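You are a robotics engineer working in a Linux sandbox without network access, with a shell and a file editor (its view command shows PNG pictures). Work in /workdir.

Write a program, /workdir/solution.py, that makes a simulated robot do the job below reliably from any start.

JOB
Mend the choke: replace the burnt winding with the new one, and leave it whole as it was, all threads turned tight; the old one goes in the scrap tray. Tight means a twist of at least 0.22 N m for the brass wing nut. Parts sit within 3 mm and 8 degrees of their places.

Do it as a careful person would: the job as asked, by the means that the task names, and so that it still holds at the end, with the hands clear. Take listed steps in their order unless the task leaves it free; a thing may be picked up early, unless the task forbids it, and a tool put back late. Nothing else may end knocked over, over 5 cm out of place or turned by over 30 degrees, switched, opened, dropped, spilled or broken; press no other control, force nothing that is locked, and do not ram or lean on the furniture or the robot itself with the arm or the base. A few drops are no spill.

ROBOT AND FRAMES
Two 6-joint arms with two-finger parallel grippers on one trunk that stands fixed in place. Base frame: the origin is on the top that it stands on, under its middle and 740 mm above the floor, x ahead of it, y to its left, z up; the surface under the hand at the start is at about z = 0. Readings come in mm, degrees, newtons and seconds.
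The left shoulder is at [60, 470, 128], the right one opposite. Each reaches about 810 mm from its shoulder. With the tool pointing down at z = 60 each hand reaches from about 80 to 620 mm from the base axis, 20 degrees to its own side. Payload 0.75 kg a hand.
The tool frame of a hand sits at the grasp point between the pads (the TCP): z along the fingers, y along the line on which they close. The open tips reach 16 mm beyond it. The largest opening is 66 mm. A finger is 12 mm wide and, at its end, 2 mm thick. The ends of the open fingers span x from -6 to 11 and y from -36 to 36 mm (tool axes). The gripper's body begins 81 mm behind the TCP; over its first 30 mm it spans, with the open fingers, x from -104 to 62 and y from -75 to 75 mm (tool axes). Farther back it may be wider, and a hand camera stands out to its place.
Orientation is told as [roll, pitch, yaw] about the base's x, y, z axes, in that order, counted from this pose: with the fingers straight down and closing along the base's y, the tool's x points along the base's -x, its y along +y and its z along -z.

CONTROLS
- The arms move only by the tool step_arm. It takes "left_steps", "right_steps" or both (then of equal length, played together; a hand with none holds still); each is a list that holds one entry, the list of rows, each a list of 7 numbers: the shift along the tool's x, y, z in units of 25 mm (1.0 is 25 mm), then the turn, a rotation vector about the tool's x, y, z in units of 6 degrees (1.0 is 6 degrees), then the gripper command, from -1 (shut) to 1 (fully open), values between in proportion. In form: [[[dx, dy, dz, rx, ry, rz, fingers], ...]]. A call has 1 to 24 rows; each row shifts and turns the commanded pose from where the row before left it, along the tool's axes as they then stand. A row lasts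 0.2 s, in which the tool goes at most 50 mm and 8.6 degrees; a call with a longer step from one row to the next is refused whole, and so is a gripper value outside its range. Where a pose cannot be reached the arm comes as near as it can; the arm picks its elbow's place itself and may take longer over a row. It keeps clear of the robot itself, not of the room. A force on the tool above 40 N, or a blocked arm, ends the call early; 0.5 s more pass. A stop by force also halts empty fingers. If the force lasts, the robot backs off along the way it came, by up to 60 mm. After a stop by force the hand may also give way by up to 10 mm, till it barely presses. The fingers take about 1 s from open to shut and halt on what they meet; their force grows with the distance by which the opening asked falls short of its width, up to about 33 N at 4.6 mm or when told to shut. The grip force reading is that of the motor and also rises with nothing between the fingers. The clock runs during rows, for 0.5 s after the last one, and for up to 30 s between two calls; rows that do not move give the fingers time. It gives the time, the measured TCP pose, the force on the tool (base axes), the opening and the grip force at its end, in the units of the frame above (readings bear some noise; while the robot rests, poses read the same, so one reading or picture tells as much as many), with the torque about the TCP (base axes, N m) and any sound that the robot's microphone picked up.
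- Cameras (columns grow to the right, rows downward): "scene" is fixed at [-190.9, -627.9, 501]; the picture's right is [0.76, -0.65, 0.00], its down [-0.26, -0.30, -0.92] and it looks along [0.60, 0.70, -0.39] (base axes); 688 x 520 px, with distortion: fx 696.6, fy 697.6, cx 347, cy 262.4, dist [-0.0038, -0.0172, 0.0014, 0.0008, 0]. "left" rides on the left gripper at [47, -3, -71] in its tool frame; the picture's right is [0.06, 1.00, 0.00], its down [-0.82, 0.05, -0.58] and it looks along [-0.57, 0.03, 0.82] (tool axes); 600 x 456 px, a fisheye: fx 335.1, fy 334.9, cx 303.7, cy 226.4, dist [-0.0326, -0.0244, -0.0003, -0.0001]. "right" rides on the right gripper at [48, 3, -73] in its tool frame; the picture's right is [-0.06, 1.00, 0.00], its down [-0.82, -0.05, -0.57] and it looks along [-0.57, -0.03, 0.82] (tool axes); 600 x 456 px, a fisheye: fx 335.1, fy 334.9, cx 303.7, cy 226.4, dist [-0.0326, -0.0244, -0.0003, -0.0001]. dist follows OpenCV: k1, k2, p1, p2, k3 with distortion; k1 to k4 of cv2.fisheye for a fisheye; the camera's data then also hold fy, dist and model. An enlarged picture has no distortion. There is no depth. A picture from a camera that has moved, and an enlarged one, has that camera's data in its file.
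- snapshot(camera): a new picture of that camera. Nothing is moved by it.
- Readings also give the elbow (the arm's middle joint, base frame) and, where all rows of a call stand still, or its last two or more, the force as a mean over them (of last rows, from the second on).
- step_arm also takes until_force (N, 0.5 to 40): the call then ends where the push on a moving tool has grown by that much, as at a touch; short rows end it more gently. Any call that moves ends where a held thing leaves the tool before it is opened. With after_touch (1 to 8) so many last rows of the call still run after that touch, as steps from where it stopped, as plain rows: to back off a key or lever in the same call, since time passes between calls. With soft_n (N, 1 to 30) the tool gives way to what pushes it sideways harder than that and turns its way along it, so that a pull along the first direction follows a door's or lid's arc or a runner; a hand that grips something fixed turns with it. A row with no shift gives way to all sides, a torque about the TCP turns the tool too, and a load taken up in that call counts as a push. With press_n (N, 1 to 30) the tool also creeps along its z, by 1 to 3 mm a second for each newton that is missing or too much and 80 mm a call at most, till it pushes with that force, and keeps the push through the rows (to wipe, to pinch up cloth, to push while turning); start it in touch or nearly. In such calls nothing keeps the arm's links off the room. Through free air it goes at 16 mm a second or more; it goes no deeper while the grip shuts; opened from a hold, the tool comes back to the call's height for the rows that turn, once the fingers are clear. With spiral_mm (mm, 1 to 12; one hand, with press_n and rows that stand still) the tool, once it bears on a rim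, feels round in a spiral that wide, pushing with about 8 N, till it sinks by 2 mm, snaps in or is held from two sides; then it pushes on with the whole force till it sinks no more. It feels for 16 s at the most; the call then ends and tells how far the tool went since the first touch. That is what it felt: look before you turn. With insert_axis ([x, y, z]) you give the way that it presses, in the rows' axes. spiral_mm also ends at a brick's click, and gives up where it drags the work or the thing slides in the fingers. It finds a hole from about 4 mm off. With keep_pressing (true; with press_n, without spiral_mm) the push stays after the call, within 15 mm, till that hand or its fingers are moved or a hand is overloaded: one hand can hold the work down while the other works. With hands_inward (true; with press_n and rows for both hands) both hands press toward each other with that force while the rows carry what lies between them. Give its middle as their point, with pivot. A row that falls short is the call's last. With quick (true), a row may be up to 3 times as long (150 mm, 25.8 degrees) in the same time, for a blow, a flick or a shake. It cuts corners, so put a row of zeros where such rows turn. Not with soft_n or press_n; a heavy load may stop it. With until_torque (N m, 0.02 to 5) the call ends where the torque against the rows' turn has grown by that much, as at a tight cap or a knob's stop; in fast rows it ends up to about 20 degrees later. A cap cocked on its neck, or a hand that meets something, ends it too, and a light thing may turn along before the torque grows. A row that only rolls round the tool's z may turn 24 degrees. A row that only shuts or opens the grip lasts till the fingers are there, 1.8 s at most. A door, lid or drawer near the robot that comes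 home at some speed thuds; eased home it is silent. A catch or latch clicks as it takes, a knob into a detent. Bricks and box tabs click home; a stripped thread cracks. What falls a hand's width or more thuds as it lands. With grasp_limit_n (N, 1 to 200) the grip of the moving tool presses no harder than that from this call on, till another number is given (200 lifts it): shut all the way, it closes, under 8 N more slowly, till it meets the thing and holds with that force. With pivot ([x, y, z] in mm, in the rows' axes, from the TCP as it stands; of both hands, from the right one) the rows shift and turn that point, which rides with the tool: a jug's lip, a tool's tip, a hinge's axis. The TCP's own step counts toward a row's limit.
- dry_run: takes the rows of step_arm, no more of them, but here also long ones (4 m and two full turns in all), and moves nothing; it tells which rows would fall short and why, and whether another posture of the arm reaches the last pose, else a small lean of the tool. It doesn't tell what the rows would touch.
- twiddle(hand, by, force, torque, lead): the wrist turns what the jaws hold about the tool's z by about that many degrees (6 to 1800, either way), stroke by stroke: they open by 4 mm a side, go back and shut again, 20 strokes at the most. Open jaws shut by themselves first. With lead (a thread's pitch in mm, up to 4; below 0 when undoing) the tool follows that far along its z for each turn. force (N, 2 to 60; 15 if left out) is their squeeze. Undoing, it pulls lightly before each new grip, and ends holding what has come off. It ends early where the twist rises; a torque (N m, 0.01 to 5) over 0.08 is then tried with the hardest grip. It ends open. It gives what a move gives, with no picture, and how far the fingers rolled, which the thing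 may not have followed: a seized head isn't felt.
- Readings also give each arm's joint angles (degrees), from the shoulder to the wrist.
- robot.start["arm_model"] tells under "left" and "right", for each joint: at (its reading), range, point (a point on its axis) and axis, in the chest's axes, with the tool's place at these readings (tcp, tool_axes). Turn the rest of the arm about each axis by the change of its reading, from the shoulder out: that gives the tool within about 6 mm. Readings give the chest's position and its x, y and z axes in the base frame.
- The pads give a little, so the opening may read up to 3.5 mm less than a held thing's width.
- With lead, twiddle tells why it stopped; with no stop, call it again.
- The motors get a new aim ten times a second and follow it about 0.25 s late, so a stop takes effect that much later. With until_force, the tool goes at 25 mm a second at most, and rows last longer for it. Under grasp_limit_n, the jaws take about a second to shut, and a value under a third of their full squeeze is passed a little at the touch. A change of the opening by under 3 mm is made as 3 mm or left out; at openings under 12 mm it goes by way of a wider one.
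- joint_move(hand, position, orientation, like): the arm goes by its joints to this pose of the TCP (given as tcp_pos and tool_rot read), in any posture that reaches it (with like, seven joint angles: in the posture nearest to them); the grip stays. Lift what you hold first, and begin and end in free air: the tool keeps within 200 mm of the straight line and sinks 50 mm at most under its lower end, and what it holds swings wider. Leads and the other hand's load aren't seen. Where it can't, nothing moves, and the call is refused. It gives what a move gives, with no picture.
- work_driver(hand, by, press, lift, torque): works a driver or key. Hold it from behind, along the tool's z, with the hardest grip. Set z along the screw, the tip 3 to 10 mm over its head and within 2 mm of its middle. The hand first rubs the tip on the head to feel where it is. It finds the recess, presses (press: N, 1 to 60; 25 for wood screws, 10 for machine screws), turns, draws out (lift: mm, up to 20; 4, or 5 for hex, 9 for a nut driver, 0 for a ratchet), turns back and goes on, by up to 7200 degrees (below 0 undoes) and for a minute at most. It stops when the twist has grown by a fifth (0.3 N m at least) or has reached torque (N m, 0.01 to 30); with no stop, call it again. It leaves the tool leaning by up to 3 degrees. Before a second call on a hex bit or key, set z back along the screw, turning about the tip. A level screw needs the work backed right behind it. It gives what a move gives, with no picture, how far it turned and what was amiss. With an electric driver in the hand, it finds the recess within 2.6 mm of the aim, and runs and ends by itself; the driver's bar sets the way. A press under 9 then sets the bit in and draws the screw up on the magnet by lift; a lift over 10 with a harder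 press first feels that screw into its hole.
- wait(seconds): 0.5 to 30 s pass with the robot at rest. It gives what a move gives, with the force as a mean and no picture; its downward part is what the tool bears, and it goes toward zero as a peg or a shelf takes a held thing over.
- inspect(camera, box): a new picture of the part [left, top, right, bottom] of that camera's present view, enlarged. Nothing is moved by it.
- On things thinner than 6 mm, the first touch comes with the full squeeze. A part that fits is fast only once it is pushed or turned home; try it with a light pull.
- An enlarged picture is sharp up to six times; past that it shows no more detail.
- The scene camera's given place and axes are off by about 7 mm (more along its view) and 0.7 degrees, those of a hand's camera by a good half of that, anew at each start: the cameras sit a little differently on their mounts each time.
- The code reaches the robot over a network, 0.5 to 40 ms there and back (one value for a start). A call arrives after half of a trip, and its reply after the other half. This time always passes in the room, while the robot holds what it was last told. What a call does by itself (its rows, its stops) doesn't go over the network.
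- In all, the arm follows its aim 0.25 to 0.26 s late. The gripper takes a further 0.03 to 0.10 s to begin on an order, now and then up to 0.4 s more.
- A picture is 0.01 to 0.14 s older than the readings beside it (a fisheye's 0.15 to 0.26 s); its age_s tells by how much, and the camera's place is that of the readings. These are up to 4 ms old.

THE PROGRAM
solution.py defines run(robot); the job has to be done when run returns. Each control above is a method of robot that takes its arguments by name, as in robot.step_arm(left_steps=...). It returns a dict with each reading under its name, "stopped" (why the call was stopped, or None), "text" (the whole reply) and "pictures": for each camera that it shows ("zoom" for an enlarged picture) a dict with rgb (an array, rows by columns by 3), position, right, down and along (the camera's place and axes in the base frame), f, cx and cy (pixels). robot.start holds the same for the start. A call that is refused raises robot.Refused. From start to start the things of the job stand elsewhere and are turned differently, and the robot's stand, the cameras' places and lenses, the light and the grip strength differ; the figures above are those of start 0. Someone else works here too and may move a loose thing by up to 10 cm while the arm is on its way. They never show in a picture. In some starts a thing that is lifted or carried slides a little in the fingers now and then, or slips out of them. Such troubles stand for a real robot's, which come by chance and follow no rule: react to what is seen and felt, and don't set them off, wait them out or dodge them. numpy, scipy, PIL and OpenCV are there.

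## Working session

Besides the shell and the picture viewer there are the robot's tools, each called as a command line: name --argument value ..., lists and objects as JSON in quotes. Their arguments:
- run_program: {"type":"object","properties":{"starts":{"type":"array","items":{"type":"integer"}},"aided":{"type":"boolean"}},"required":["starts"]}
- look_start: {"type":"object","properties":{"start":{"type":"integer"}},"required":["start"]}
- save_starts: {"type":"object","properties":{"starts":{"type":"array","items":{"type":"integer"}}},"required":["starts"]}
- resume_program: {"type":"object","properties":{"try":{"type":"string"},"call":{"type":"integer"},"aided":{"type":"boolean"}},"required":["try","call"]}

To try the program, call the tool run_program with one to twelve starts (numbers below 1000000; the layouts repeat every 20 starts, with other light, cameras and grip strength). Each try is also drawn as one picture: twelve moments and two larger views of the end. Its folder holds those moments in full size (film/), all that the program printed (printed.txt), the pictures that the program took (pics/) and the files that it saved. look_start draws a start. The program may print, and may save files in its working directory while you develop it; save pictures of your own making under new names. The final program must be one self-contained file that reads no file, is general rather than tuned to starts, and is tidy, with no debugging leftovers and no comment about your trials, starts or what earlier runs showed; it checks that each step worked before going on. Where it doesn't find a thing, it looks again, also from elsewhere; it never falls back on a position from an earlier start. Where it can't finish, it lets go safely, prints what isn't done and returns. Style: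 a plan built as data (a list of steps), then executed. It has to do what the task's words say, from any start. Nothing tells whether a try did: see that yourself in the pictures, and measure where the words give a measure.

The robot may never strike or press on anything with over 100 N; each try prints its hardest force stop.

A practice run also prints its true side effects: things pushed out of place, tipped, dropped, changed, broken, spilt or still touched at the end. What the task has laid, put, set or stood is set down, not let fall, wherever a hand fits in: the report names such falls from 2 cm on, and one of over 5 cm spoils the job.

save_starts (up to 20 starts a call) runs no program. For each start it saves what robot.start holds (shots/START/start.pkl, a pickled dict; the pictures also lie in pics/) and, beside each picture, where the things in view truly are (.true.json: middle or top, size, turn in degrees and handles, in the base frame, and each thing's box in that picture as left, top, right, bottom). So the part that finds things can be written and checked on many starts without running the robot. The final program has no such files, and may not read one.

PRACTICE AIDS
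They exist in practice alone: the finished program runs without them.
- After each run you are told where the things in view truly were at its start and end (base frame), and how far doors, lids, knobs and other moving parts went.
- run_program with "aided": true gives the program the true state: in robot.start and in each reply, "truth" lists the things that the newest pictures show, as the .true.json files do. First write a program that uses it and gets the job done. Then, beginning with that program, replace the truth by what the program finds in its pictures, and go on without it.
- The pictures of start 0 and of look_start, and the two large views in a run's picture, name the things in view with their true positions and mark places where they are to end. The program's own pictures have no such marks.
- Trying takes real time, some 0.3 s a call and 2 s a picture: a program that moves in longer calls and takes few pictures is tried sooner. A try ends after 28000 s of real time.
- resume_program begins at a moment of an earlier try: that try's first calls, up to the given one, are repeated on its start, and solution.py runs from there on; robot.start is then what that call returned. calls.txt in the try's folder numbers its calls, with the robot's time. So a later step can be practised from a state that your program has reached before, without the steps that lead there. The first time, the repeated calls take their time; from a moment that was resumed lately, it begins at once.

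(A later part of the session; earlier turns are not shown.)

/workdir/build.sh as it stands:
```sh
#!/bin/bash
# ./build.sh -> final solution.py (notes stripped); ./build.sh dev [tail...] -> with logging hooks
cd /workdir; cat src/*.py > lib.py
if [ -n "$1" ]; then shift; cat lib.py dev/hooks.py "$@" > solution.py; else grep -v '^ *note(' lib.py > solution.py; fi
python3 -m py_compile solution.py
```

```bash
cd /workdir && cat src/c_vision.py
```

```text
# ---------------------------------------------------------------- pictures

class View:
    """One picture with its lens."""

    def __init__(self, picture):
        self.f = np.array([picture['f'], picture.get('fy', picture['f'])])
        self.c = np.array([picture['cx'], picture['cy']])
        self.bend = picture['dist'] if picture.get('model') == 'fisheye' else None
        axes = np.c_[picture['right'], picture['down'], picture['along']]
        self.told = rigid(pose(picture['position'], axes))
        self.image = cv2.GaussianBlur(picture['rgb'].astype(np.float32), (0, 0), 0.7)
        self.size = np.array(self.image.shape[1::-1])
        self.maps = None

    def stretch(self, angle):
        k, a = self.bend, angle * angle
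        return 1 + a * (k[0] + a * (k[1] + a * (k[2] + a * k[3])))

    def project(self, P):
        if self.bend is None:
            return P[..., :2] / np.maximum(P[..., 2:], 1.0) * self.f + self.c
        r = np.hypot(P[..., 0], P[..., 1]) + 1e-9
        angle = np.minimum(np.arctan2(r, P[..., 2]), 1.3)
        return P[..., :2] * (angle * self.stretch(angle) / r)[..., None] * self.f + self.c

    def inside(self, U):
        ok = ((U > 4) & (U < self.size - 5)).all(-1)
        return ok if self.bend is None else ok & (norm((U - self.c) / self.f, axis=-1) < 0.93)

    def sample(self, U):
        return cv2.remap(self.image, U.astype(np.float32), None, cv2.INTER_LINEAR, borderMode=cv2.BORDER_REPLICATE)

    def tones(self):
        """Sorts the pixels by how their colour differs from the table's."""
        L = np.log(cv2.GaussianBlur(self.image, (0, 0), 1.0) + 6)
        colour = np.dstack([L[..., 0] - L[..., 1], L[..., 1] - L[..., 2], L.mean(2)])
        warm = (colour[..., 0] > 0.1) & (colour[..., 0] < 0.45) & (colour[..., 1] > 0.15) & (colour[..., 2] > 3.9)
        red, yellow, light = (colour - (np.median(colour[warm], 0) if warm.any() else 0)).transpose(2, 0, 1)
        return np.select([light < -1.05, red > 0.27, yellow > 0.17, (red < -0.075) | (yellow < -0.15)],
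                         [DARK, RED, BRASS, PALE], WOOD).astype(np.uint8)

    def edge_maps(self):
        """How strong the edges of each of eight directions are near each pixel, from coarse to fine."""
        if self.maps is None:
            image = cv2.GaussianBlur(self.image, (0, 0), 1.0)
            grey = image.mean(2, keepdims=True)
            image = np.concatenate([grey, 1.4 * (image - grey)], 2)
            gx, gy = cv2.Sobel(image, cv2.CV_32F, 1, 0) / 8, cv2.Sobel(image, cv2.CV_32F, 0, 1) / 8
            xx, xy, yy = (gx * gx).sum(2), (gx * gy).sum(2), (gy * gy).sum(2)
            power, angle = (xx + yy) / (grey[..., 0] + 40) ** 2, np.arctan2(2 * xy, xx - yy)
            layers = [power / (power + FAINT ** 2) * np.maximum(0, np.cos(angle - k * math.pi / 4)) ** 2
                      for k in range(8)]
            self.maps = [np.stack([cv2.GaussianBlur(cv2.dilate(m, np.ones((r, r))), (0, 0), r / 2) for m in layers])
                         for r in (9, 5, 3)]
        return self.maps

    def edges_across(self, U, along, reach):
        """The edges met on a line across each piece: the line's direction, their offsets and strengths."""
        across = np.c_[-along[:, 1], along[:, 0]] / (norm(along, axis=1)[:, None] + 1e-9)
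        steps = np.arange(-reach - 2, reach + 3.0)
        grid = (U[:, None, None] + along[:, None, None] * np.linspace(-0.8, 0.8, 5)[:, None, None]
                + across[:, None, None] * steps[:, None])
        profile = self.sample(grid.reshape(len(U), -1, 2)).reshape(len(U), 5, -1, 3).mean(1)
        slope = (profile[:, 2:] - profile[:, :-2]) / 2
        grey = slope.mean(2, keepdims=True)
        g = np.sqrt(grey[..., 0] ** 2 + 2 * ((slope - grey) ** 2).sum(2))
        a, b, c = g[:, :-2], g[:, 1:-1], g[:, 2:]
        power = (b / (profile[:, 2:-2].mean(2) + 40)) ** 2
        strength = np.where((b >= a) & (b > c), power / (power + FAINT ** 2), 0)
        return across, steps[2:-2] + (strength > 0) * 0.5 * (a - c) / np.minimum(a - 2 * b + c, -1e-6), strength


FAINT = 0.03        # the relative contrast of an edge that counts half


class Fit:
    """Where a shape was seen: its pose, the offset from the guess, the share of its edges that were
    found, the amount of edge in view and the information matrix of the offset."""

    def __init__(self, T, offset, score=0.0, amount=0.0, information=np.zeros((6, 6))):
        self.T, self.offset, self.score, self.amount, self.information = rigid(T), offset, score, amount, information


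class Sight:
    """Pictures from one place of a camera, the wide one first.  `blinds` lists what may hide a shape,
    as (shape, pose, margin)."""

    def __init__(self, view, camera):
        self.views, self.camera = [view], camera

    def pixels(self, view, P):
        return view.project(apply(inv(self.camera), P))

    def visible(self, shape, T, P, blinds):
        eye = apply(inv(T), self.camera[:3, 3])
        P = P + (eye - P) * (0.8 / norm(eye - P, axis=1))[:, None]
        ok = ~shape.hides(eye, P, -0.05)
        for other, at, margin in blinds:
            M = inv(at) @ T
            ok[ok] = ~other.hides(apply(M, eye), apply(M, P[ok]), margin)
        return ok

    def pieces(self, view, shape, T, blinds, length=10.0):
        """The visible edges cut into pieces of so many pixels: their middles, half lengths and weights."""
        eye, E = apply(inv(T), self.camera[:3, 3]), shape.edges
        one, two = [((eye - E[:, :3]) * E[:, k:k + 3]).sum(1) > 0 for k in (6, 9)]
        E = E[(one != two) | (one & (E[:, 12] > 0))]
        A, run = E[:, :3], E[:, 3:6] - E[:, :3]
        ray = A + run / 2 - eye
        seen = norm(np.cross(run, ray), axis=1) / (ray * ray).sum(1) * view.f[0]
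        count = np.clip(np.round(seen / length), 1, 120).astype(int)
        i = np.repeat(np.arange(len(E)), count)
        k = np.arange(len(i)) - np.repeat(np.cumsum(count) - count, count)
        H = run[i] / count[i, None] / 2
        P, W = A[i] + H * (2 * k[:, None] + 1), E[i, 13] * np.minimum(1, (seen / count)[i] / length)
        ok = view.inside(self.pixels(view, apply(T, P))) & (W > 0.03)
        ok[ok] = self.visible(shape, T, P[ok], blinds)
        return P[ok], H[ok], W[ok]

    def search(self, view, shape, guess, pivot, doubt, blinds, seed=0):
        """The likely offset (about the pivot, of covariance `doubt`) at which most edges agree."""
        P, H, W = self.pieces(view, shape, guess, blinds, 12.0)
        if len(P) < 4:
            return np.zeros(6)
        rng = np.random.default_rng(seed)
        if len(P) > 200:
            k = rng.choice(len(P), 200, replace=False, p=W / W.sum())
            P, H, W = P[k], H[k], np.ones(200)
        along = self.pixels(view, apply(guess, P + H)) - self.pixels(view, apply(guess, P))
        direction = np.round(np.arctan2(along[:, 0], -along[:, 1]) / np.pi * 8).astype(int) % 8
        Q, M, root = apply(inv(pivot) @ guess, P), inv(self.camera) @ pivot, np.linalg.cholesky(doubt)
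        Z = np.vstack([np.zeros(6), rng.normal(size=(2500, 6)) * 1.2])
        for scale, step in ((0, 0.3), (0, 0.15), (1, 0.1), (1, 0.05), (2, 0.03), (2, 0)):
            D = Z @ root.T
            U = view.project(Q @ (M[:3, :3] @ turn(D[:, 3:])).transpose(0, 2, 1) + apply(M, D[:, :3])[:, None])
            U = U.round().astype(int).clip(0, view.size - 1)
            score = view.edge_maps()[scale][direction, U[..., 1], U[..., 0]] @ W / W.sum() - 0.004 * (Z * Z).sum(1)
            best = Z[np.argsort(-score)[:30]]
            Z = np.vstack([best, np.repeat(best, 20, 0) + rng.normal(size=(600, 6)) * step])
        return root @ best[0]

    def refine(self, views, shape, guess, pivot, doubt, blinds, offset=np.zeros(6), widths=(4, 2.5, 1.5, 1)):
        """Draws the shape's edges onto the pictures' edges, looking ever nearer to them."""
        M, prior = inv(pivot) @ guess, np.linalg.inv(doubt)
        for width in widths:
            T, found = pivot @ twist(offset) @ M, []
            nudged = [pivot @ twist(offset + e) @ M for e in np.eye(6) * 0.01]
            for view in views:
                P, H, W = self.pieces(view, shape, T, blinds)
                if len(P) > 2:
                    U = self.pixels(view, apply(T, P))
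                    along = self.pixels(view, apply(T, P + H)) - U
                    across, at, strength = view.edges_across(U, along, int(2.5 * width + 2))
                    J = [((self.pixels(view, apply(N, P)) - U) * across).sum(1) / 0.01 for N in nudged]
                    found.append((np.array(J).T, at, strength, W))
            if not found:
                return Fit(guess, np.zeros(6))
            J, at, strength, W = map(np.concatenate, zip(*found))
            step = np.zeros(6)
            for _ in range(5):
                belief = strength * np.exp(-0.5 * ((at - (J @ step)[:, None]) / width) ** 2)
                total = belief.sum(1)
                weighted = J.T * (W * total / (total + 0.15) / width ** 2)
                information = weighted @ J
                step = np.linalg.solve(information + prior,
                                       weighted @ ((belief * at).sum(1) / (total + 1e-9)) - prior @ offset)
            offset = offset + step
        score = W @ (strength * np.exp(-0.5 * ((at - (J @ step)[:, None]) / 1.3) ** 2)).max(1) / W.sum()
        return Fit(pivot @ twist(offset) @ M, offset, score, W.sum(), information)

    def fit(self, shape, guess, pivot, doubt, blinds=(), searches=1):
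        """The best of the fits that start from the guess itself and from some searches round it."""
        fits = []
        for k in range(searches + 1):
            start = self.search(self.views[0], shape, guess, pivot, doubt, blinds, k) if k else np.zeros(6)
            fit = self.refine(self.views[:1], shape, guess, pivot, doubt, blinds, start)
            if len(self.views) > 1:
                fit = self.refine(self.views, shape, guess, pivot, doubt, blinds, fit.offset, (4, 2.5, 1.5, 1.2))
            fits.append(fit)
        return max(fits, key=lambda f: f.score - 0.002 * f.offset @ np.linalg.solve(doubt, f.offset))

    def tones_at(self, tones, P):
        U = self.pixels(self.views[0], P)
        V = U.round().astype(int).clip(0, self.views[0].size - 1)
        return np.where(self.views[0].inside(U), tones[V[..., 1], V[..., 0]], HIDDEN)

    def unexplained(self, blinds):
        """The picture's tones, with all that is known blotted out."""
        view = self.views[0]
        tones = view.tones()
        for shape, T, _ in blinds:
            for solid in shape.solids:
                U = self.pixels(view, apply(T, np.vstack([solid.corners, solid.skin])))
                outline = cv2.convexHull(U.astype(np.int32))
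                cv2.fillConvexPoly(tones, outline, HIDDEN)
                cv2.polylines(tones, [outline], True, HIDDEN, 5)
        return tones

    def hunt(self, shape, rests, tones, count=4):
        """Likely poses, judged by the tones, of a shape that lies anywhere on the table in one of the rests."""
        step = min(8, shape.radius / 4)
        places = table_grid(np.arange(110, 620, step), np.arange(-440, 441, step))
        places = places[self.tones_at(tones, places + [0, 0, shape.middle[2]]) & np.bitwise_or.reduce(shape.tones) > 0]
        near, found = table_grid(*[np.linspace(-1.6, 1.6, 31) * (shape.radius + 8)] * 2), []
        for rest in rests if len(places) else ():
            eye = apply(inv(rest), self.camera[:3, 3] - np.median(places, 0))
            front = np.flatnonzero(self.visible(shape, pose(np.median(places, 0)) @ rest, shape.points, ()))
            front = front[::len(front) // 80 + 1]
            ring = near[shape.hides(eye, apply(inv(rest), near), 12) & ~shape.hides(eye, apply(inv(rest), near), 3)]
            seen = self.tones_at(tones, places[:, None] + apply(rest, shape.points[front]))
            around = self.tones_at(tones, places[:, None] + ring[::len(ring) // 50 + 1])
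            score = ((seen & shape.tones[front] > 0) * 1.0 - (seen == WOOD)).mean(1) + 0.5 * (around == WOOD).mean(1)
            found += [(score[k], pose(places[k]) @ rest) for k in np.argsort(-score)[:60] if score[k] > 0.45]
        best = []
        for _, T in sorted(found, key=lambda f: -f[0]):
            if len(best) < count and all(norm(gap(T, B)[:3]) > shape.radius / 2 or norm(gap(T, B)[3:]) > 20 for B in best):
                best.append(T)
        return best

    def find(self, shape, rests, blinds, height=2.0, tilt=0.7):
        """The pose of a shape that lies anywhere in view, or None; so unsure are its height and tilt."""
        tones, fits = self.unexplained(blinds), []
        for T in self.hunt(shape, rests, tones):
            reach = min(10, shape.radius / 3)
            for scale in (1, 0.7, 0.4):
                doubt = spread(reach, reach, height, tilt, tilt, 0.01 if shape is BUSH else 9) * scale ** 2
                fit = self.fit(shape, T, pose(apply(T, shape.middle)), doubt, blinds, 2)
                T = fit.T
            front = self.visible(shape, T, shape.points, ())
            seen = self.tones_at(tones, apply(T, shape.points[front]))
            in_view, right = (seen != HIDDEN).mean(), (seen & shape.tones[front] > 0).mean()
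            note('    candidate', fit.score, fit.amount, in_view, right / (in_view + 1e-6), T[:3, 3], yaw_of(T))
            if fit.score > 0.6 and in_view > (0.4 if fit.amount > 150 else 0.6) and right > 0.55 * in_view:
                fits.append(fit)
                if fit.score > 0.68 and fit.amount > 150:
                    break
        return max(fits, key=lambda f: f.score).T if fits else None


def table_grid(xs, ys):
    x, y = np.meshgrid(xs, ys)
    return np.c_[x.ravel(), y.ravel(), np.zeros(x.size)]
```

```bash
cd /workdir && cat src/d_arm.py src/e_plan.py; ./build.sh dev && echo built
```

```text
# ---------------------------------------------------------------- the arms

JOINTS = [0, 1, 3, 4, 5, 6]             # the third of the seven readings belongs to no joint
ROW = np.array([25, 25, 25, 6, 6, 6.0])
OPEN = 66.0
HUB = pose([300, 0, 100])               # the point about which small errors of pose are reckoned


class Chain:
    """An arm's kinematics as its motors tell them."""

    def __init__(self, model, chest):
        self.zero = np.array(model['at'])[JOINTS]
        self.points = np.array(model['point'])[JOINTS] + chest
        self.axes = np.array(model['axis'])[JOINTS]
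        self.axes /= norm(self.axes, axis=1)[:, None]
        self.tool = rigid(pose(np.array(model['tcp']) + chest, np.array(model['tool_axes']).T))
        self.low, self.high = np.array(model['range'])[JOINTS].T + [[2], [-2]]
        self.low[2] = 11.0              # keep the elbow bent

    def forward(self, q):
        """The tool's pose and its Jacobian."""
        R, t, axes, points = np.eye(3), np.zeros(3), [], []
        for step, axis, point in zip(turn(self.axes * (q - self.zero)[:, None]), self.axes, self.points):
            axes.append(R @ axis)
            points.append(R @ point + t)
            R, t = R @ step, t + R @ (point - step @ point)
        T = pose(t, R) @ self.tool
        return T, np.vstack([np.radians(np.cross(axes, T[:3, 3] - np.array(points)).T), np.array(axes).T])

    def inverse(self, T, q):
        """The joint angles near q that put the tool at T, or None."""
        for _ in range(40):
            now, J = self.forward(q)
            step = np.linalg.solve(J, gap(T, now))
            q = q + step * min(1.0, 25 / (abs(step).max() + 1e-9))
            q[2] = max(q[2], 4.0)
            if abs(step).max() < 1e-3:
                q[5] = (q[5] + 180) % 360 - 180
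                return q if (q >= self.low).all() and (q <= self.high).all() else None
        return None


class Errors:
    """A Kalman filter on how both tools truly stand against the readings.  Its state: the shift of the
    robot against the choke, and for each arm its joints' offsets, its foot's shift and its tool's shift."""

    def __init__(self):
        arm = [1.2, 1.2, 1.0, 3.0, 2.5, 3.0] + [3, 3, 5, 1.2, 0.8, 0.4] + [0.3, 0.3, 0.3, 0.2, 0.2, 0.2]
        self.x, self.P = np.zeros(42), spread(15, 15, 1, 0.1, 0.1, 4, *arm, *arm)

    def terms(self, arm):
        joints, foot, tool = self.x[6 + 18 * arm:24 + 18 * arm].reshape(3, 6)
        return HUB @ twist(self.x[:6] + foot) @ inv(HUB), joints, twist(tool)

    def sensitivity(self, arm, T, J):
        H, S = np.zeros((6, 42)), lever(T[:3, 3] - HUB[:3, 3])
        H[:, :6] = S
        H[:, 6 + 18 * arm:24 + 18 * arm] = np.hstack([J, S, np.kron(np.eye(2), T[:3, :3])])
        return H

    def loosen(self, arm, T, mm, degrees):
        S, foot = lever(HUB[:3, 3] - T[:3, 3]), slice(12 + 18 * arm, 18 + 18 * arm)
        self.P[foot, foot] += S @ spread(mm, mm, 1.5 * mm, degrees, degrees, degrees) @ S.T

    def update(self, H, miss, noise):
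        gain = self.P @ H.T @ np.linalg.inv(H @ self.P @ H.T + noise)
        self.x, self.P = self.x + gain @ miss, self.P - gain @ H @ self.P


class Hand:
    """One arm.  Each joint stands still until its command leads it by more than a friction band, and it
    sags: so a move leads the joints by that band and ends with the command back in the band's middle."""

    BAND = np.array([0.12, 1.0, 0.37, 0.14, 0.17, 0.13])
    SAG = np.array([0, 0.23, 0.04, 0, 0, 0])            # degrees for each mm that a degree lifts the tool
    SAG_PER_KG = np.array([0, 0.25, 0.1, 0.1, 0.1, 0])
    SAG_DOUBT = np.array([0.3, 1, 0.8, 0.4, 0.6, 0.3])

    def __init__(self, robot, name, errors):
        self.robot, self.name, self.errors = robot, name, errors
        self.index, self.side = (0, 1) if name == 'left' else (1, -1)
        self.chain = Chain(robot.start['arm_model'][name], np.array(robot.start['chest position']))
        self.band, self.bias = self.BAND, np.array([0, 0.65, 0, 0, 0, 0])
        self.unsure = spread(0.5, 0.5, 0.5, 0.1, 0.1, 0.1, *(0.2 * self.SAG_DOUBT), *(0.1 * self.BAND + 0.02))
        self.load, self.grip, self.part, self.resting = 0.0, 1.0, None, False
        self.mount, self.seen_from = None, None
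        self.read(robot.start)
        self.command = self.chain.forward(self.q - [0, 0.75, 0, 0, 0, 0])[0]

    def read(self, reply):
        name = self.name
        self.told = pose(reply[name + '_tcp_pos'],
                         Rotation.from_euler('xyz', reply[name + '_tool_rot'], degrees=True).as_matrix() @ DOWN)
        q = np.array(reply[name + '_joint angles'])[JOINTS]
        T, J = self.chain.forward(q)
        w = np.array([10, 10, 10, 20, 20, 20.0])
        self.q = q + np.linalg.lstsq(np.vstack([J * w[:, None], 25 * np.eye(6)]),
                                     np.r_[w * gap(self.told, T), np.zeros(6)], rcond=None)[0]
        self.opening = reply[name + '_gripper_width']
        self.torque = np.array(reply[name + '_wrist_torque'])
        self.reply = reply

    def tool(self, q=None):
        """Where the tool truly is."""
        foot, joints, tool = self.errors.terms(self.index)
        return foot @ self.chain.forward((self.q if q is None else q) + joints)[0] @ tool

    def solve(self, T, near=None):
        """The readings at which the tool truly is at T, or None."""
        foot, joints, tool = self.errors.terms(self.index)
        q = self.chain.inverse(inv(foot) @ T @ inv(tool), (self.q if near is None else near) + joints)
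        if q is None or (q - joints < self.chain.low).any() or (q - joints > self.chain.high).any():
            return None
        return q - joints

    def posture(self, T):
        q = self.solve(T)
        if q is None:
            raise Again(f'the {self.name} hand cannot reach its place')
        return q

    def slack(self, q):
        """By how much the command has to differ from q for the joints to rest there without strain."""
        stretch = min(1.2, 1 / math.sin(math.radians(min(q[2], 90))) - 1) * np.array([0, 0, 0.6, 0, -0.35, 0])
        return self.bias + stretch + (self.SAG + self.load * self.SAG_PER_KG) * self.chain.forward(q)[1][2]

    def send(self, rows, **options):
        """Plays the rows; tells why they were stopped, or None."""
        for i in range(0, len(rows), 24):
            part = [[float(v) for v in row] for row in rows[i:i + 24]]
            self.read(self.robot.step_arm(**{self.name + '_steps': [part]}, **options))
            if self.reply['stopped']:
                S = lever(HUB[:3, 3] - self.told[:3, 3])
                self.command = self.told
                self.unsure[:6, :6] += S @ spread(1.5, 1.5, 2.5, 0.4, 0.4, 1.2) @ S.T
                return self.reply['stopped']
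            for row in part:
                self.command = self.command @ twist(row[:6] * ROW)
        return None

    def rows(self, commands):
        """The rows that take the command through these joint angles."""
        rows, last = [], self.command
        for q in commands:
            goal = self.chain.forward(q)[0]
            step = inv(last) @ goal
            count = math.ceil(max(norm(step[:3, 3]) / 48, norm(rotation_vector(step[:3, :3])) / 8.4, 0.1))
            for left in range(count, 0, -1):
                step = inv(last) @ goal
                d = np.r_[step[:3, 3], rotation_vector(step[:3, :3])] / left
                rows.append([*(d / ROW), self.grip])
                last = last @ twist(d)
        return rows

    def line(self, start, goal, speed):
        """Joint angles along the straight line between two postures, with a gentle start and end."""
        A, B = self.chain.forward(start)[0], self.chain.forward(goal)[0]
        effort = max(norm(gap(A, B)[:3]) / speed, abs(goal - start)[[0, 3, 5]].max() / 6.5)
        pace = np.r_[0.3, 0.7, np.ones(math.ceil(effort - 2)), 0.6, 0.3, 0.1] if effort > 2 else np.ones(math.ceil(effort * 1.5 + 1e-9))
        path = []
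        for f in np.cumsum(pace)[:-1] / pace.sum():
            q = start + f * (goal - start)
            R = self.chain.forward(q)[0][:3, :3]
            axis = A[:3, 2] + f * (B[:3, 2] - A[:3, 2])
            R = turn(np.degrees(np.cross(R[:, 2], axis / norm(axis)))) @ R
            exact = self.chain.inverse(pose(A[:3, 3] + f * (B[:3, 3] - A[:3, 3]), R), q)
            path.append(q if exact is None else exact)
        return path + [goal]

    def drive(self, goals, speed=25.0, free=True):
        """Goes straight from posture to posture.  In free air it learns the bands from where it stops."""
        start, path = self.q, [self.q]
        for goal in goals:
            path += self.line(path[-1], goal, speed)
        goal, way, commands = path[-1], np.zeros(6), []
        for before, q in zip(path, path[1:]):
            way = np.where(abs(q - before) > 0.004, np.sign(q - before), way)
            way[abs(np.array(path) - start).max(0) < 0.035] = 0
            commands.append(q + self.slack(q) + way * self.band)
        stopped = self.send(self.rows(commands + [commands[-1]] * 2 + [goal + self.slack(goal)]))
        if stopped:
            raise Again(f'the {self.name} hand was stopped')
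        if free and way.any():
            self.learn(start, goal, way)

    def learn(self, start, goal, way):
        """Shares a move's miss out between the command's offset, the joints' sag and their bands."""
        (T, J), moved = self.chain.forward(goal), way != 0
        K, travel = np.linalg.inv(J), norm(gap(T, self.chain.forward(start)[0])[:3])
        short = goal - self.q
        short += 0.5 * way * np.minimum(abs(short), 0.2 * self.band + 0.03) * ((self.q - start) * way < 0.02)
        self.unsure[6:, 6:] += spread(*(self.SAG_DOUBT * min(0.2, 0.03 + 0.002 * travel)), *(0.015 * self.BAND))
        H = np.hstack([-K @ lever(T[:3, 3] - HUB[:3, 3]), np.eye(6), np.diag(way)])[moved]
        noise = K @ spread(0.35, 0.35, 0.35, 0.06, 0.06, 0.06) @ K.T + np.eye(6) * min(0.25, 0.05 + 0.003 * travel) ** 2
        gain = self.unsure @ H.T @ np.linalg.inv(H @ self.unsure @ H.T + noise[moved][:, moved])
        offset, bias, band = (gain @ short[moved].clip(-2.5, 2.5)).reshape(3, 6)
        self.command = HUB @ twist(offset) @ inv(HUB) @ self.command
        self.bias, self.band = self.bias + bias, (self.band + band).clip(0.6 * self.BAND, 1.5 * self.BAND)
        self.unsure -= gain @ H @ self.unsure

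    def settle(self, T, tolerance=0.4, speed=12.0, free=True, tries=6):
        """Goes to T in a straight line and corrects till the readings agree; tells whether they do."""
        goal = self.posture(T)
        height = 2.5 * tolerance + (1.0 if goal[2] < 45 else 0.0)
        for attempt in range(tries + 1):
            miss = gap(self.tool(), T)
            if norm(miss[:2]) < tolerance and abs(miss[2]) < height and norm(miss[3:]) < 0.2 + 0.5 * tolerance:
                return True
            if attempt < tries:
                self.drive([goal], speed, free)
        return False

    def fingers(self, opening):
        grip = min(1.0, opening / OPEN * 2 - 1)
        if grip != self.grip or abs(self.opening - opening) > 2:
            self.grip = grip
            self.send([[0] * 6 + [grip]] * 2)

    def relax(self):
        """Takes the strain off the joints where they stand."""
        self.send(self.rows([self.q + self.slack(self.q)] * 2))

    def roll(self, by, opening, pace=22.5, **options):
        """Sets the fingers, then turns the last joint alone."""
        self.grip = opening / OPEN * 2 - 1
        count = math.ceil(abs(by) / pace + 1e-9)
        still = [0] * 6 + [self.grip]
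        return self.send([still] + [[0, 0, 0, 0, 0, by / count / 6, self.grip]] * count + [still] * 2, **options)

    def look(self):
        view = View(self.robot.snapshot(camera=self.name)['pictures'][self.name])
        if self.mount is None:
            self.mount = inv(self.told) @ view.told
        return Sight(view, self.tool() @ self.mount)

    def zoom(self, sight, point, size):
        """Adds an enlarged picture of what lies within size / 2 of the point."""
        wide = sight.views[0]
        side = int(np.clip(size / norm(point - sight.camera[:3, 3]) * wide.f[0], 100, 330))
        corner = np.clip(sight.pixels(wide, point) - side / 2, 0, wide.size - side).astype(int).tolist()
        reply = self.robot.inspect(camera=self.name, box=corner + [corner[0] + side, corner[1] + side])
        sight.views.append(View(reply['pictures']['zoom']))

    def blind(self):
        return gripper_shape(round(self.opening)), self.tool(), 1.2

    def find_mount(self):
        """Finds how the camera truly sits, from the outline of the open fingers; tells whether it did."""
        sight, tool = self.look(), self.tool()
        self.zoom(sight, tool[:3, 3], 80)
        outline = gripper_shape(self.opening)
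        bare = Shape([prism(rectangle(1, 1), 900, 901, 0)], [outline.edges])
        fit = sight.fit(bare, tool, pose(sight.camera[:3, 3]), spread(4, 4, 4, 0.3, 0.3, 0.3), searches=3)
        note('mount', fit.score, fit.offset)
        if fit.score > 0.7:
            self.mount = inv(fit.T) @ sight.camera
        return fit.score > 0.7


# ---------------------------------------------------------------- parts and ways

def grips(height, yaws, offset=2.5):
    """Poses of the tool in a part's frame, with the finger tips so high above its underside."""
    return [pose([0, 0, height + 16], turn([0, 0, yaw]) @ DOWN) @ pose([-offset, 0, 0]) for yaw in yaws]


class Part:
    """A loose thing: where it belongs on the choke, how high its underside must be to be free of it,
    how it is gripped and how wide it is there."""

    def __init__(self, name, shape, seat=None, free_z=0.0, grips=(), width=0.0, kg=0.0):
        self.name, self.shape, self.seat, self.free_z = name, shape, seat, free_z
        self.grips, self.width, self.kg = grips, width, kg
        self.T, self.seated, self.lost, self.hand, self.held = None, False, True, None, None
        self.undone = 0.0

    def where(self):
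        return self.hand.tool() @ self.held if self.hand else self.T

    def opening(self):
        return min(OPEN, self.width + 16)


def make_parts():
    across, middle = grips(32, (0, 180)), pose([0, 0, WINDING_Z])
    parts = [Part('tray', TRAY),
             Part('new winding', NEW_WINDING, middle, LEG_TOP, across, 48, 0.2),
             Part('burnt winding', BURNT_WINDING, middle, LEG_TOP, across, 48, 0.2),
             Part('yoke', YOKE, pose([0, 0, LEG_TOP]), PIN_TOP, grips(7, (0, 180)), 24, 0.5),
             Part('bar', BAR, pose([0, 0, BAR_Z]), STUD_TOP, grips(2.5, (0, 180)), 20, 0.25)]
    for side, x in (('left', -STUD_X), ('right', STUD_X)):
        parts += [Part(side + ' bush', BUSH, pose([x, 0, BUSH_Z]), STUD_TOP, grips(2.5, (0, 90, 180, 270)), 16),
                  Part(side + ' nut', NUT, pose([x, 0, NUT_Z]), STUD_TOP, grips(3.5, (90, 270), 0), 33.4)]
    return {part.name: part for part in parts}


class Ground:
    """The heights of what stands on the table."""

    CELL, CORNER, SIZE = 2.0, np.array([-100, -600]), np.array([500, 600])

    def __init__(self, things):
        top = np.zeros(self.SIZE[::-1], np.float32)
        solids = [apply(T, solid.corners) for shape, T in things for solid in shape.solids]
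        for P in sorted(solids, key=lambda P: P[:, 2].max()):
            cv2.fillConvexPoly(top, cv2.convexHull(self.cells(P)), float(P[:, 2].max()))
        self.maps = {0: top}

    def cells(self, P):
        return ((P[..., :2] - self.CORNER) / self.CELL).round().clip(0, self.SIZE - 1).astype(np.int32)

    def height(self, P, margin):
        if margin not in self.maps:
            disc = cv2.getStructuringElement(cv2.MORPH_ELLIPSE, (2 * int(margin / self.CELL) + 1,) * 2)
            self.maps[margin] = cv2.dilate(self.maps[0], disc)
        cells = self.cells(P)
        return self.maps[margin][cells[..., 1], cells[..., 0]]

    def lack(self, P, margin):
        """By how much the points would have to rise to be clear of all within the margin."""
        return (self.height(P, margin) - P[..., 2]).max(-1)

    def admits(self, tool, opening):
        """Whether the gripper has room there."""
        P = hand_points(opening)
        tips = P[:, 2] > -25
        return self.lack(apply(tool, P[tips]), 2) < 1.5 and self.lack(apply(tool, P[~tips]), 12) < -6


@lru_cache(None)
def hand_points(opening):
    return np.vstack([gripper_shape(round(opening)).points, HOUSING.points])


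def route(hand, start, goal, ground, body, floor=0.0):
    """Postures that lead from start to goal in an arch over what stands between, or None."""
    poses = [hand.tool(q) for q in [start] + hand.line(start, goal, 15)]
    lifts = [max(0.0, ground.lack(apply(T, body), 14) + 11, floor + 16 - T[2, 3]) for T in poses]
    run = np.cumsum([0] + [norm(gap(A, B) * [1, 1, 0, 1, 1, 1]) + 1e-3 for A, B in zip(poses, poses[1:])])
    height = np.array([T[2, 3] for T in poses]) + lifts
    corners = [0]
    while corners[-1] < len(poses) - 1:
        i = corners[-1]
        slope = (height[i + 1:] - height[i]) / (run[i + 1:] - run[i])
        corners.append(i + 1 + np.flatnonzero((slope.max() - slope) * (run[i + 1:] - run[i]) < 3)[-1])
    way = [hand.solve(raised(poses[i], lifts[i]), goal) for i in corners if lifts[i] > 3 or 0 < i < corners[-1]]
    if any(q is None for q in way):
        return route(hand, start, goal, ground, body) if floor else None
    return way + [goal]


built
```

run_program --starts '[20,25,32,27]' --aided true

```text
start 20: the program ran to its end; ended at 1227 s after 809 calls; force stops 0; side effects: none; picture: runs/012_start20/film.png
truly, at the start (base frame, mm): winding middle [320.0, 72.0, 49.0], turned -90.0 degrees; winding middle [477.0, 78.0, 23.0], turned -111.0 degrees; winding middle [320.0, -32.0, 49.0], turned -90.0 degrees; laminated iron yoke middle [320.0, 20.0, 85.0], turned -90.0 degrees; clamp bar middle [320.0, 20.0, 101.0], turned -90.0 degrees; white insulating bush middle [320.0, 106.0, 109.0], turned -90.0 degrees; white insulating bush middle [320.0, -66.0, 109.0], turned -90.0 degrees; brass wing nut middle [320.0, 106.0, 124.0], turned -90.0 degrees; brass wing nut middle [320.0, -66.0, 124.0],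 turned -90.0 degrees; burnt winding middle [320.0, 20.0, 49.0], turned -90.0 degrees; scrap tray top [380.0, -250.0, 4.0], turned -90.0 degrees; choke core middle [320.0, 20.0, 64.0], turned -90.0 degrees; scrap tray middle [380.0, -250.0, 16.0], turned -90.0 degrees
truly, at the end (base frame, mm): winding middle [320.0, 72.0, 49.0], turned -90.0 degrees; winding middle [320.0, 20.0, 49.0], turned -90.0 degrees; winding middle [320.0, -32.0, 49.0], turned -90.0 degrees; laminated iron yoke middle [320.0, 20.0, 85.0], turned -90.0 degrees; clamp bar middle [320.0, 19.0, 100.0], turned -90.0 degrees; white insulating bush middle [320.0, 106.0, 109.0], turned -91.0 degrees; white insulating bush middle [320.0, -66.0, 109.0], turned -90.0 degrees; brass wing nut middle [320.0, 106.0, 124.0], turned -131.0 degrees; brass wing nut middle [320.0, -66.0, 124.0], turned -123.0 degrees; burnt winding middle [380.0, -250.0, 27.0], turned -90.0 degrees; scrap tray top [380.0, -250.0, 4.0], turned -90.0 degrees; scrap tray middle [380.0, -250.0, 16.0], turned -90.0 degrees; choke core middle [320.0, 20.0, 64.0], turned -90.0 degrees
The choke is mended.

start 25: the program ran to its end; ended at 809 s after 505 calls; force stops 0; side effects: none; picture: runs/012_start25/film.png
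truly, at the start (base frame, mm): winding middle [270.0, 72.0, 49.0], turned -90.0 degrees; winding middle [412.0, 149.0, 23.0], turned -174.0 degrees; winding middle [270.0, -32.0, 49.0], turned -90.0 degrees; laminated iron yoke middle [270.0, 20.0, 85.0], turned -90.0 degrees; clamp bar middle [270.0, 20.0, 101.0], turned -90.0 degrees; white insulating bush middle [270.0, 106.0, 109.0], turned -90.0 degrees; white insulating bush middle [270.0, -66.0, 109.0], turned -90.0 degrees; brass wing nut middle [270.0, 106.0, 124.0], turned -90.0 degrees; brass wing nut middle [270.0, -66.0, 124.0], turned -90.0 degrees; burnt winding middle [270.0, 20.0, 49.0], turned -90.0 degrees; scrap tray top [330.0, -250.0, 4.0], turned -90.0 degrees; scrap tray middle [330.0, -250.0, 16.0], turned -90.0 degrees; choke core middle [270.0, 20.0, 64.0], turned -90.0 degrees
truly, at the end (base frame, mm): winding middle [270.0, 71.0, 49.0], turned -90.0 degrees; winding middle [270.0, 20.0, 49.0], turned 90.0 degrees; winding middle [270.0, -33.0, 49.0], turned -90.0 degrees; laminated iron yoke middle [270.0, 19.0, 85.0], turned -90.0 degrees; clamp bar middle [270.0, 19.0, 101.0], turned -90.0 degrees; white insulating bush middle [270.0, 106.0, 110.0], turned -91.0 degrees; white insulating bush middle [368.0, -104.0, 5.0], turned -90.0 degrees; brass wing nut middle [283.0, 200.0, 10.0], turned -103.0 degrees; brass wing nut middle [204.0, -141.0, 10.0], turned -94.0 degrees; burnt winding middle [332.0, -250.0, 27.0], turned -90.0 degrees; scrap tray top [330.0, -250.0, 4.0], turned -90.0 degrees; scrap tray middle [330.0, -250.0, 16.0], turned -90.0 degrees; choke core middle [270.0, 19.0, 64.0], turned -90.0 degrees
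Stopped: no hand can take the left nut to its place.  Not done: seat left nut, run_down left nut, seat right bush, seat right nut, snug right nut, tighten left nut, tighten right nut, tighten left nut, clear

start 32: the program ran to its end; ended at 501 s after 314 calls; force stops 0; side effects: none; picture: runs/012_start32/film.png
truly, at the start (base frame, mm): winding middle [370.0, 22.0, 49.0], turned -90.0 degrees; winding middle [418.0, 120.0, 23.0], turned 171.0 degrees; winding middle [370.0, -82.0, 49.0], turned -90.0 degrees; laminated iron yoke middle [370.0, -30.0, 85.0], turned -90.0 degrees; clamp bar middle [370.0, -30.0, 101.0], turned -90.0 degrees; white insulating bush middle [370.0, 56.0, 109.0], turned -90.0 degrees; white insulating bush middle [370.0, -116.0, 109.0], turned -90.0 degrees; brass wing nut middle [370.0, 56.0, 124.0], turned -90.0 degrees; brass wing nut middle [370.0, -116.0, 124.0], turned -90.0 degrees; burnt winding middle [370.0, -30.0, 49.0], turned -90.0 degrees; scrap tray top [430.0, -300.0, 4.0], turned -90.0 degrees; choke core middle [370.0, -30.0, 64.0], turned -90.0 degrees; scrap tray middle [430.0, -300.0, 16.0], turned -90.0 degrees
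truly, at the end (base frame, mm): 
Stopped: the bar is not seen at its place.  Not done: park bar, park yoke, scrap burnt winding, seat new winding, seat yoke, seat bar, seat left bush, seat left nut, run_down left nut, seat right bush, seat right nut, snug right nut, tighten left nut, tighten right nut, tighten left nut, clear

start 27: the program ran to its end; ended at 1187 s after 780 calls; force stops 0; side effects: none; picture: runs/012_start27/film.png
truly, at the start (base frame, mm): winding middle [370.0, 122.0, 49.0], turned -90.0 degrees; winding middle [411.0, 247.0, 23.0], turned -162.0 degrees; winding middle [370.0, 18.0, 49.0], turned -90.0 degrees; laminated iron yoke middle [370.0, 70.0, 85.0], turned -90.0 degrees; clamp bar middle [370.0, 70.0, 101.0], turned -90.0 degrees; white insulating bush middle [370.0, 156.0, 109.0], turned -90.0 degrees; white insulating bush middle [370.0, -16.0, 109.0], turned -90.0 degrees; brass wing nut middle [370.0, 156.0, 124.0], turned -90.0 degrees; brass wing nut middle [370.0, -16.0, 124.0], turned -90.0 degrees; burnt winding middle [370.0, 70.0, 49.0], turned -90.0 degrees; scrap tray top [430.0, -200.0, 4.0], turned -90.0 degrees; choke core middle [370.0, 70.0, 64.0], turned -90.0 degrees; scrap tray middle [430.0, -200.0, 16.0], turned -90.0 degrees
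truly, at the end (base frame, mm): winding middle [369.0, 122.0, 49.0], turned -90.0 degrees; winding middle [369.0, 71.0, 49.0], turned -90.0 degrees; winding middle [370.0, 18.0, 49.0], turned -90.0 degrees; laminated iron yoke middle [370.0, 71.0, 85.0], turned -90.0 degrees; clamp bar middle [369.0, 70.0, 100.0], turned -90.0 degrees; white insulating bush middle [369.0, 156.0, 109.0], turned -90.0 degrees; brass wing nut middle [369.0, 156.0, 124.0], turned -142.0 degrees; burnt winding middle [431.0, -199.0, 27.0], turned -90.0 degrees; scrap tray top [430.0, -200.0, 4.0], turned -90.0 degrees; scrap tray middle [430.0, -200.0, 16.0], turned -90.0 degrees; choke core middle [370.0, 70.0, 64.0], turned -90.0 degrees
The choke is mended.
```

```bash
cd /workdir && for s in 20 27; do echo == $s; grep -n "STEP\|AGAIN\|!!\|END" runs/012_start$s/log.txt | cut -c1-260; done
```

```text
== 20
1:STEP survey call 0 t 0
34:STEP undo left nut call 21 t 38.2
104:STEP park left nut call 103 t 180.7
117:STEP park left bush call 114 t 196.1
143:STEP undo right nut call 139 t 227.3
205:STEP park right nut call 213 t 361.2
218:STEP park right bush call 224 t 376.2
250:STEP park bar call 256 t 415.9
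279:STEP park yoke call 284 t 453.5
306:STEP scrap burnt winding call 311 t 491.4
338:STEP seat new winding call 343 t 539.4
369:STEP seat yoke call 372 t 582.2
402:STEP seat bar call 404 t 623.3
452:STEP seat left bush call 449 t 674.0
505:STEP seat left nut call 498 t 732.4
542:STEP run_down left nut call 533 t 773.5
586:STEP seat right bush call 587 t 866.5
626:STEP seat right nut call 625 t 915.4
674:STEP snug right nut call 669 t 966.5
735:  !! 742 step_arm stopped in row 6 (right hand): the torque grew by the amount asked; the commanded pose is now the measured one | t: 1105.1 right joints allow a turn about the tool's z of: [220.0, -120.0] stopped in row 6 (right hand): the torque grew by 
743:STEP tighten left nut call 751 t 1116.8
762:  !! 773 step_arm stopped in row 10 (left hand): the torque grew by the amount asked; the commanded pose is now the measured one | t: 1168.5 left joints allow a turn about the tool's z of: [190.0, -160.0] stopped in row 10 (left hand): the torque grew by t
769:STEP tighten right nut call 780 t 1175.9
776:  !! 787 step_arm stopped in row 22 (right hand): the torque grew by the amount asked; the commanded pose is now the measured one | t: 1195.3 right joints allow a turn about the tool's z of: [80.0, -260.0] stopped in row 22 (right hand): the torque grew by
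782:STEP tighten left nut call 793 t 1201.0
789:  !! 800 step_arm stopped in row 4 (left hand): the torque grew by the amount asked; the commanded pose is now the measured one | t: 1214.7 left joints allow a turn about the tool's z of: [180.0, -160.0] stopped in row 4 (left hand): the torque grew by the
795:STEP clear call 806 t 1220.6
797:END call 809 t 1226.8
== 27
1:STEP survey call 0 t 0
41:STEP undo left nut call 22 t 39.5
106:STEP park left nut call 99 t 173.1
117:STEP park left bush call 109 t 186.9
142:STEP undo right nut call 134 t 218.9
199:STEP park right nut call 203 t 345.9
212:STEP park right bush call 214 t 362.1
237:STEP park bar call 239 t 393.7
262:STEP park yoke call 264 t 428.7
285:STEP scrap burnt winding call 287 t 459.9
333:STEP seat new winding call 335 t 532.1
399:STEP seat yoke call 395 t 606.1
448:STEP seat bar call 441 t 663.2
482:STEP seat left bush call 471 t 699.1
517:STEP seat left nut call 503 t 736.3
547:STEP run_down left nut call 530 t 769.4
588:STEP seat right bush call 581 t 857.4
625:STEP seat right nut call 615 t 903.8
657:STEP snug right nut call 644 t 938.9
713:  !! 712 step_arm stopped in row 10 (right hand): the torque grew by the amount asked; the commanded pose is now the measured one | t: 1064.7 right joints allow a turn about the tool's z of: [170.0, -180.0] stopped in row 10 (right hand): the torque grew b
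721:STEP tighten left nut call 721 t 1075.9
739:  !! 743 step_arm stopped in row 12 (left hand): the torque grew by the amount asked; the commanded pose is now the measured one | t: 1128.4 left joints allow a turn about the tool's z of: [160.0, -180.0] stopped in row 12 (left hand): the torque grew by t
746:STEP tighten right nut call 750 t 1135.4
754:  !! 758 step_arm stopped in row 19 (right hand): the torque grew by the amount asked; the commanded pose is now the measured one | t: 1156.0 right joints allow a turn about the tool's z of: [220.0, -120.0] stopped in row 19 (right hand): the torque grew b
760:STEP tighten left nut call 764 t 1161.7
766:  !! 770 step_arm stopped in row 4 (left hand): the torque grew by the amount asked; the commanded pose is now the measured one | t: 1174.4 left joints allow a turn about the tool's z of: [160.0, -180.0] stopped in row 4 (left hand): the torque grew by the
773:STEP clear call 777 t 1181.3
775:END call 780 t 1187.2
```

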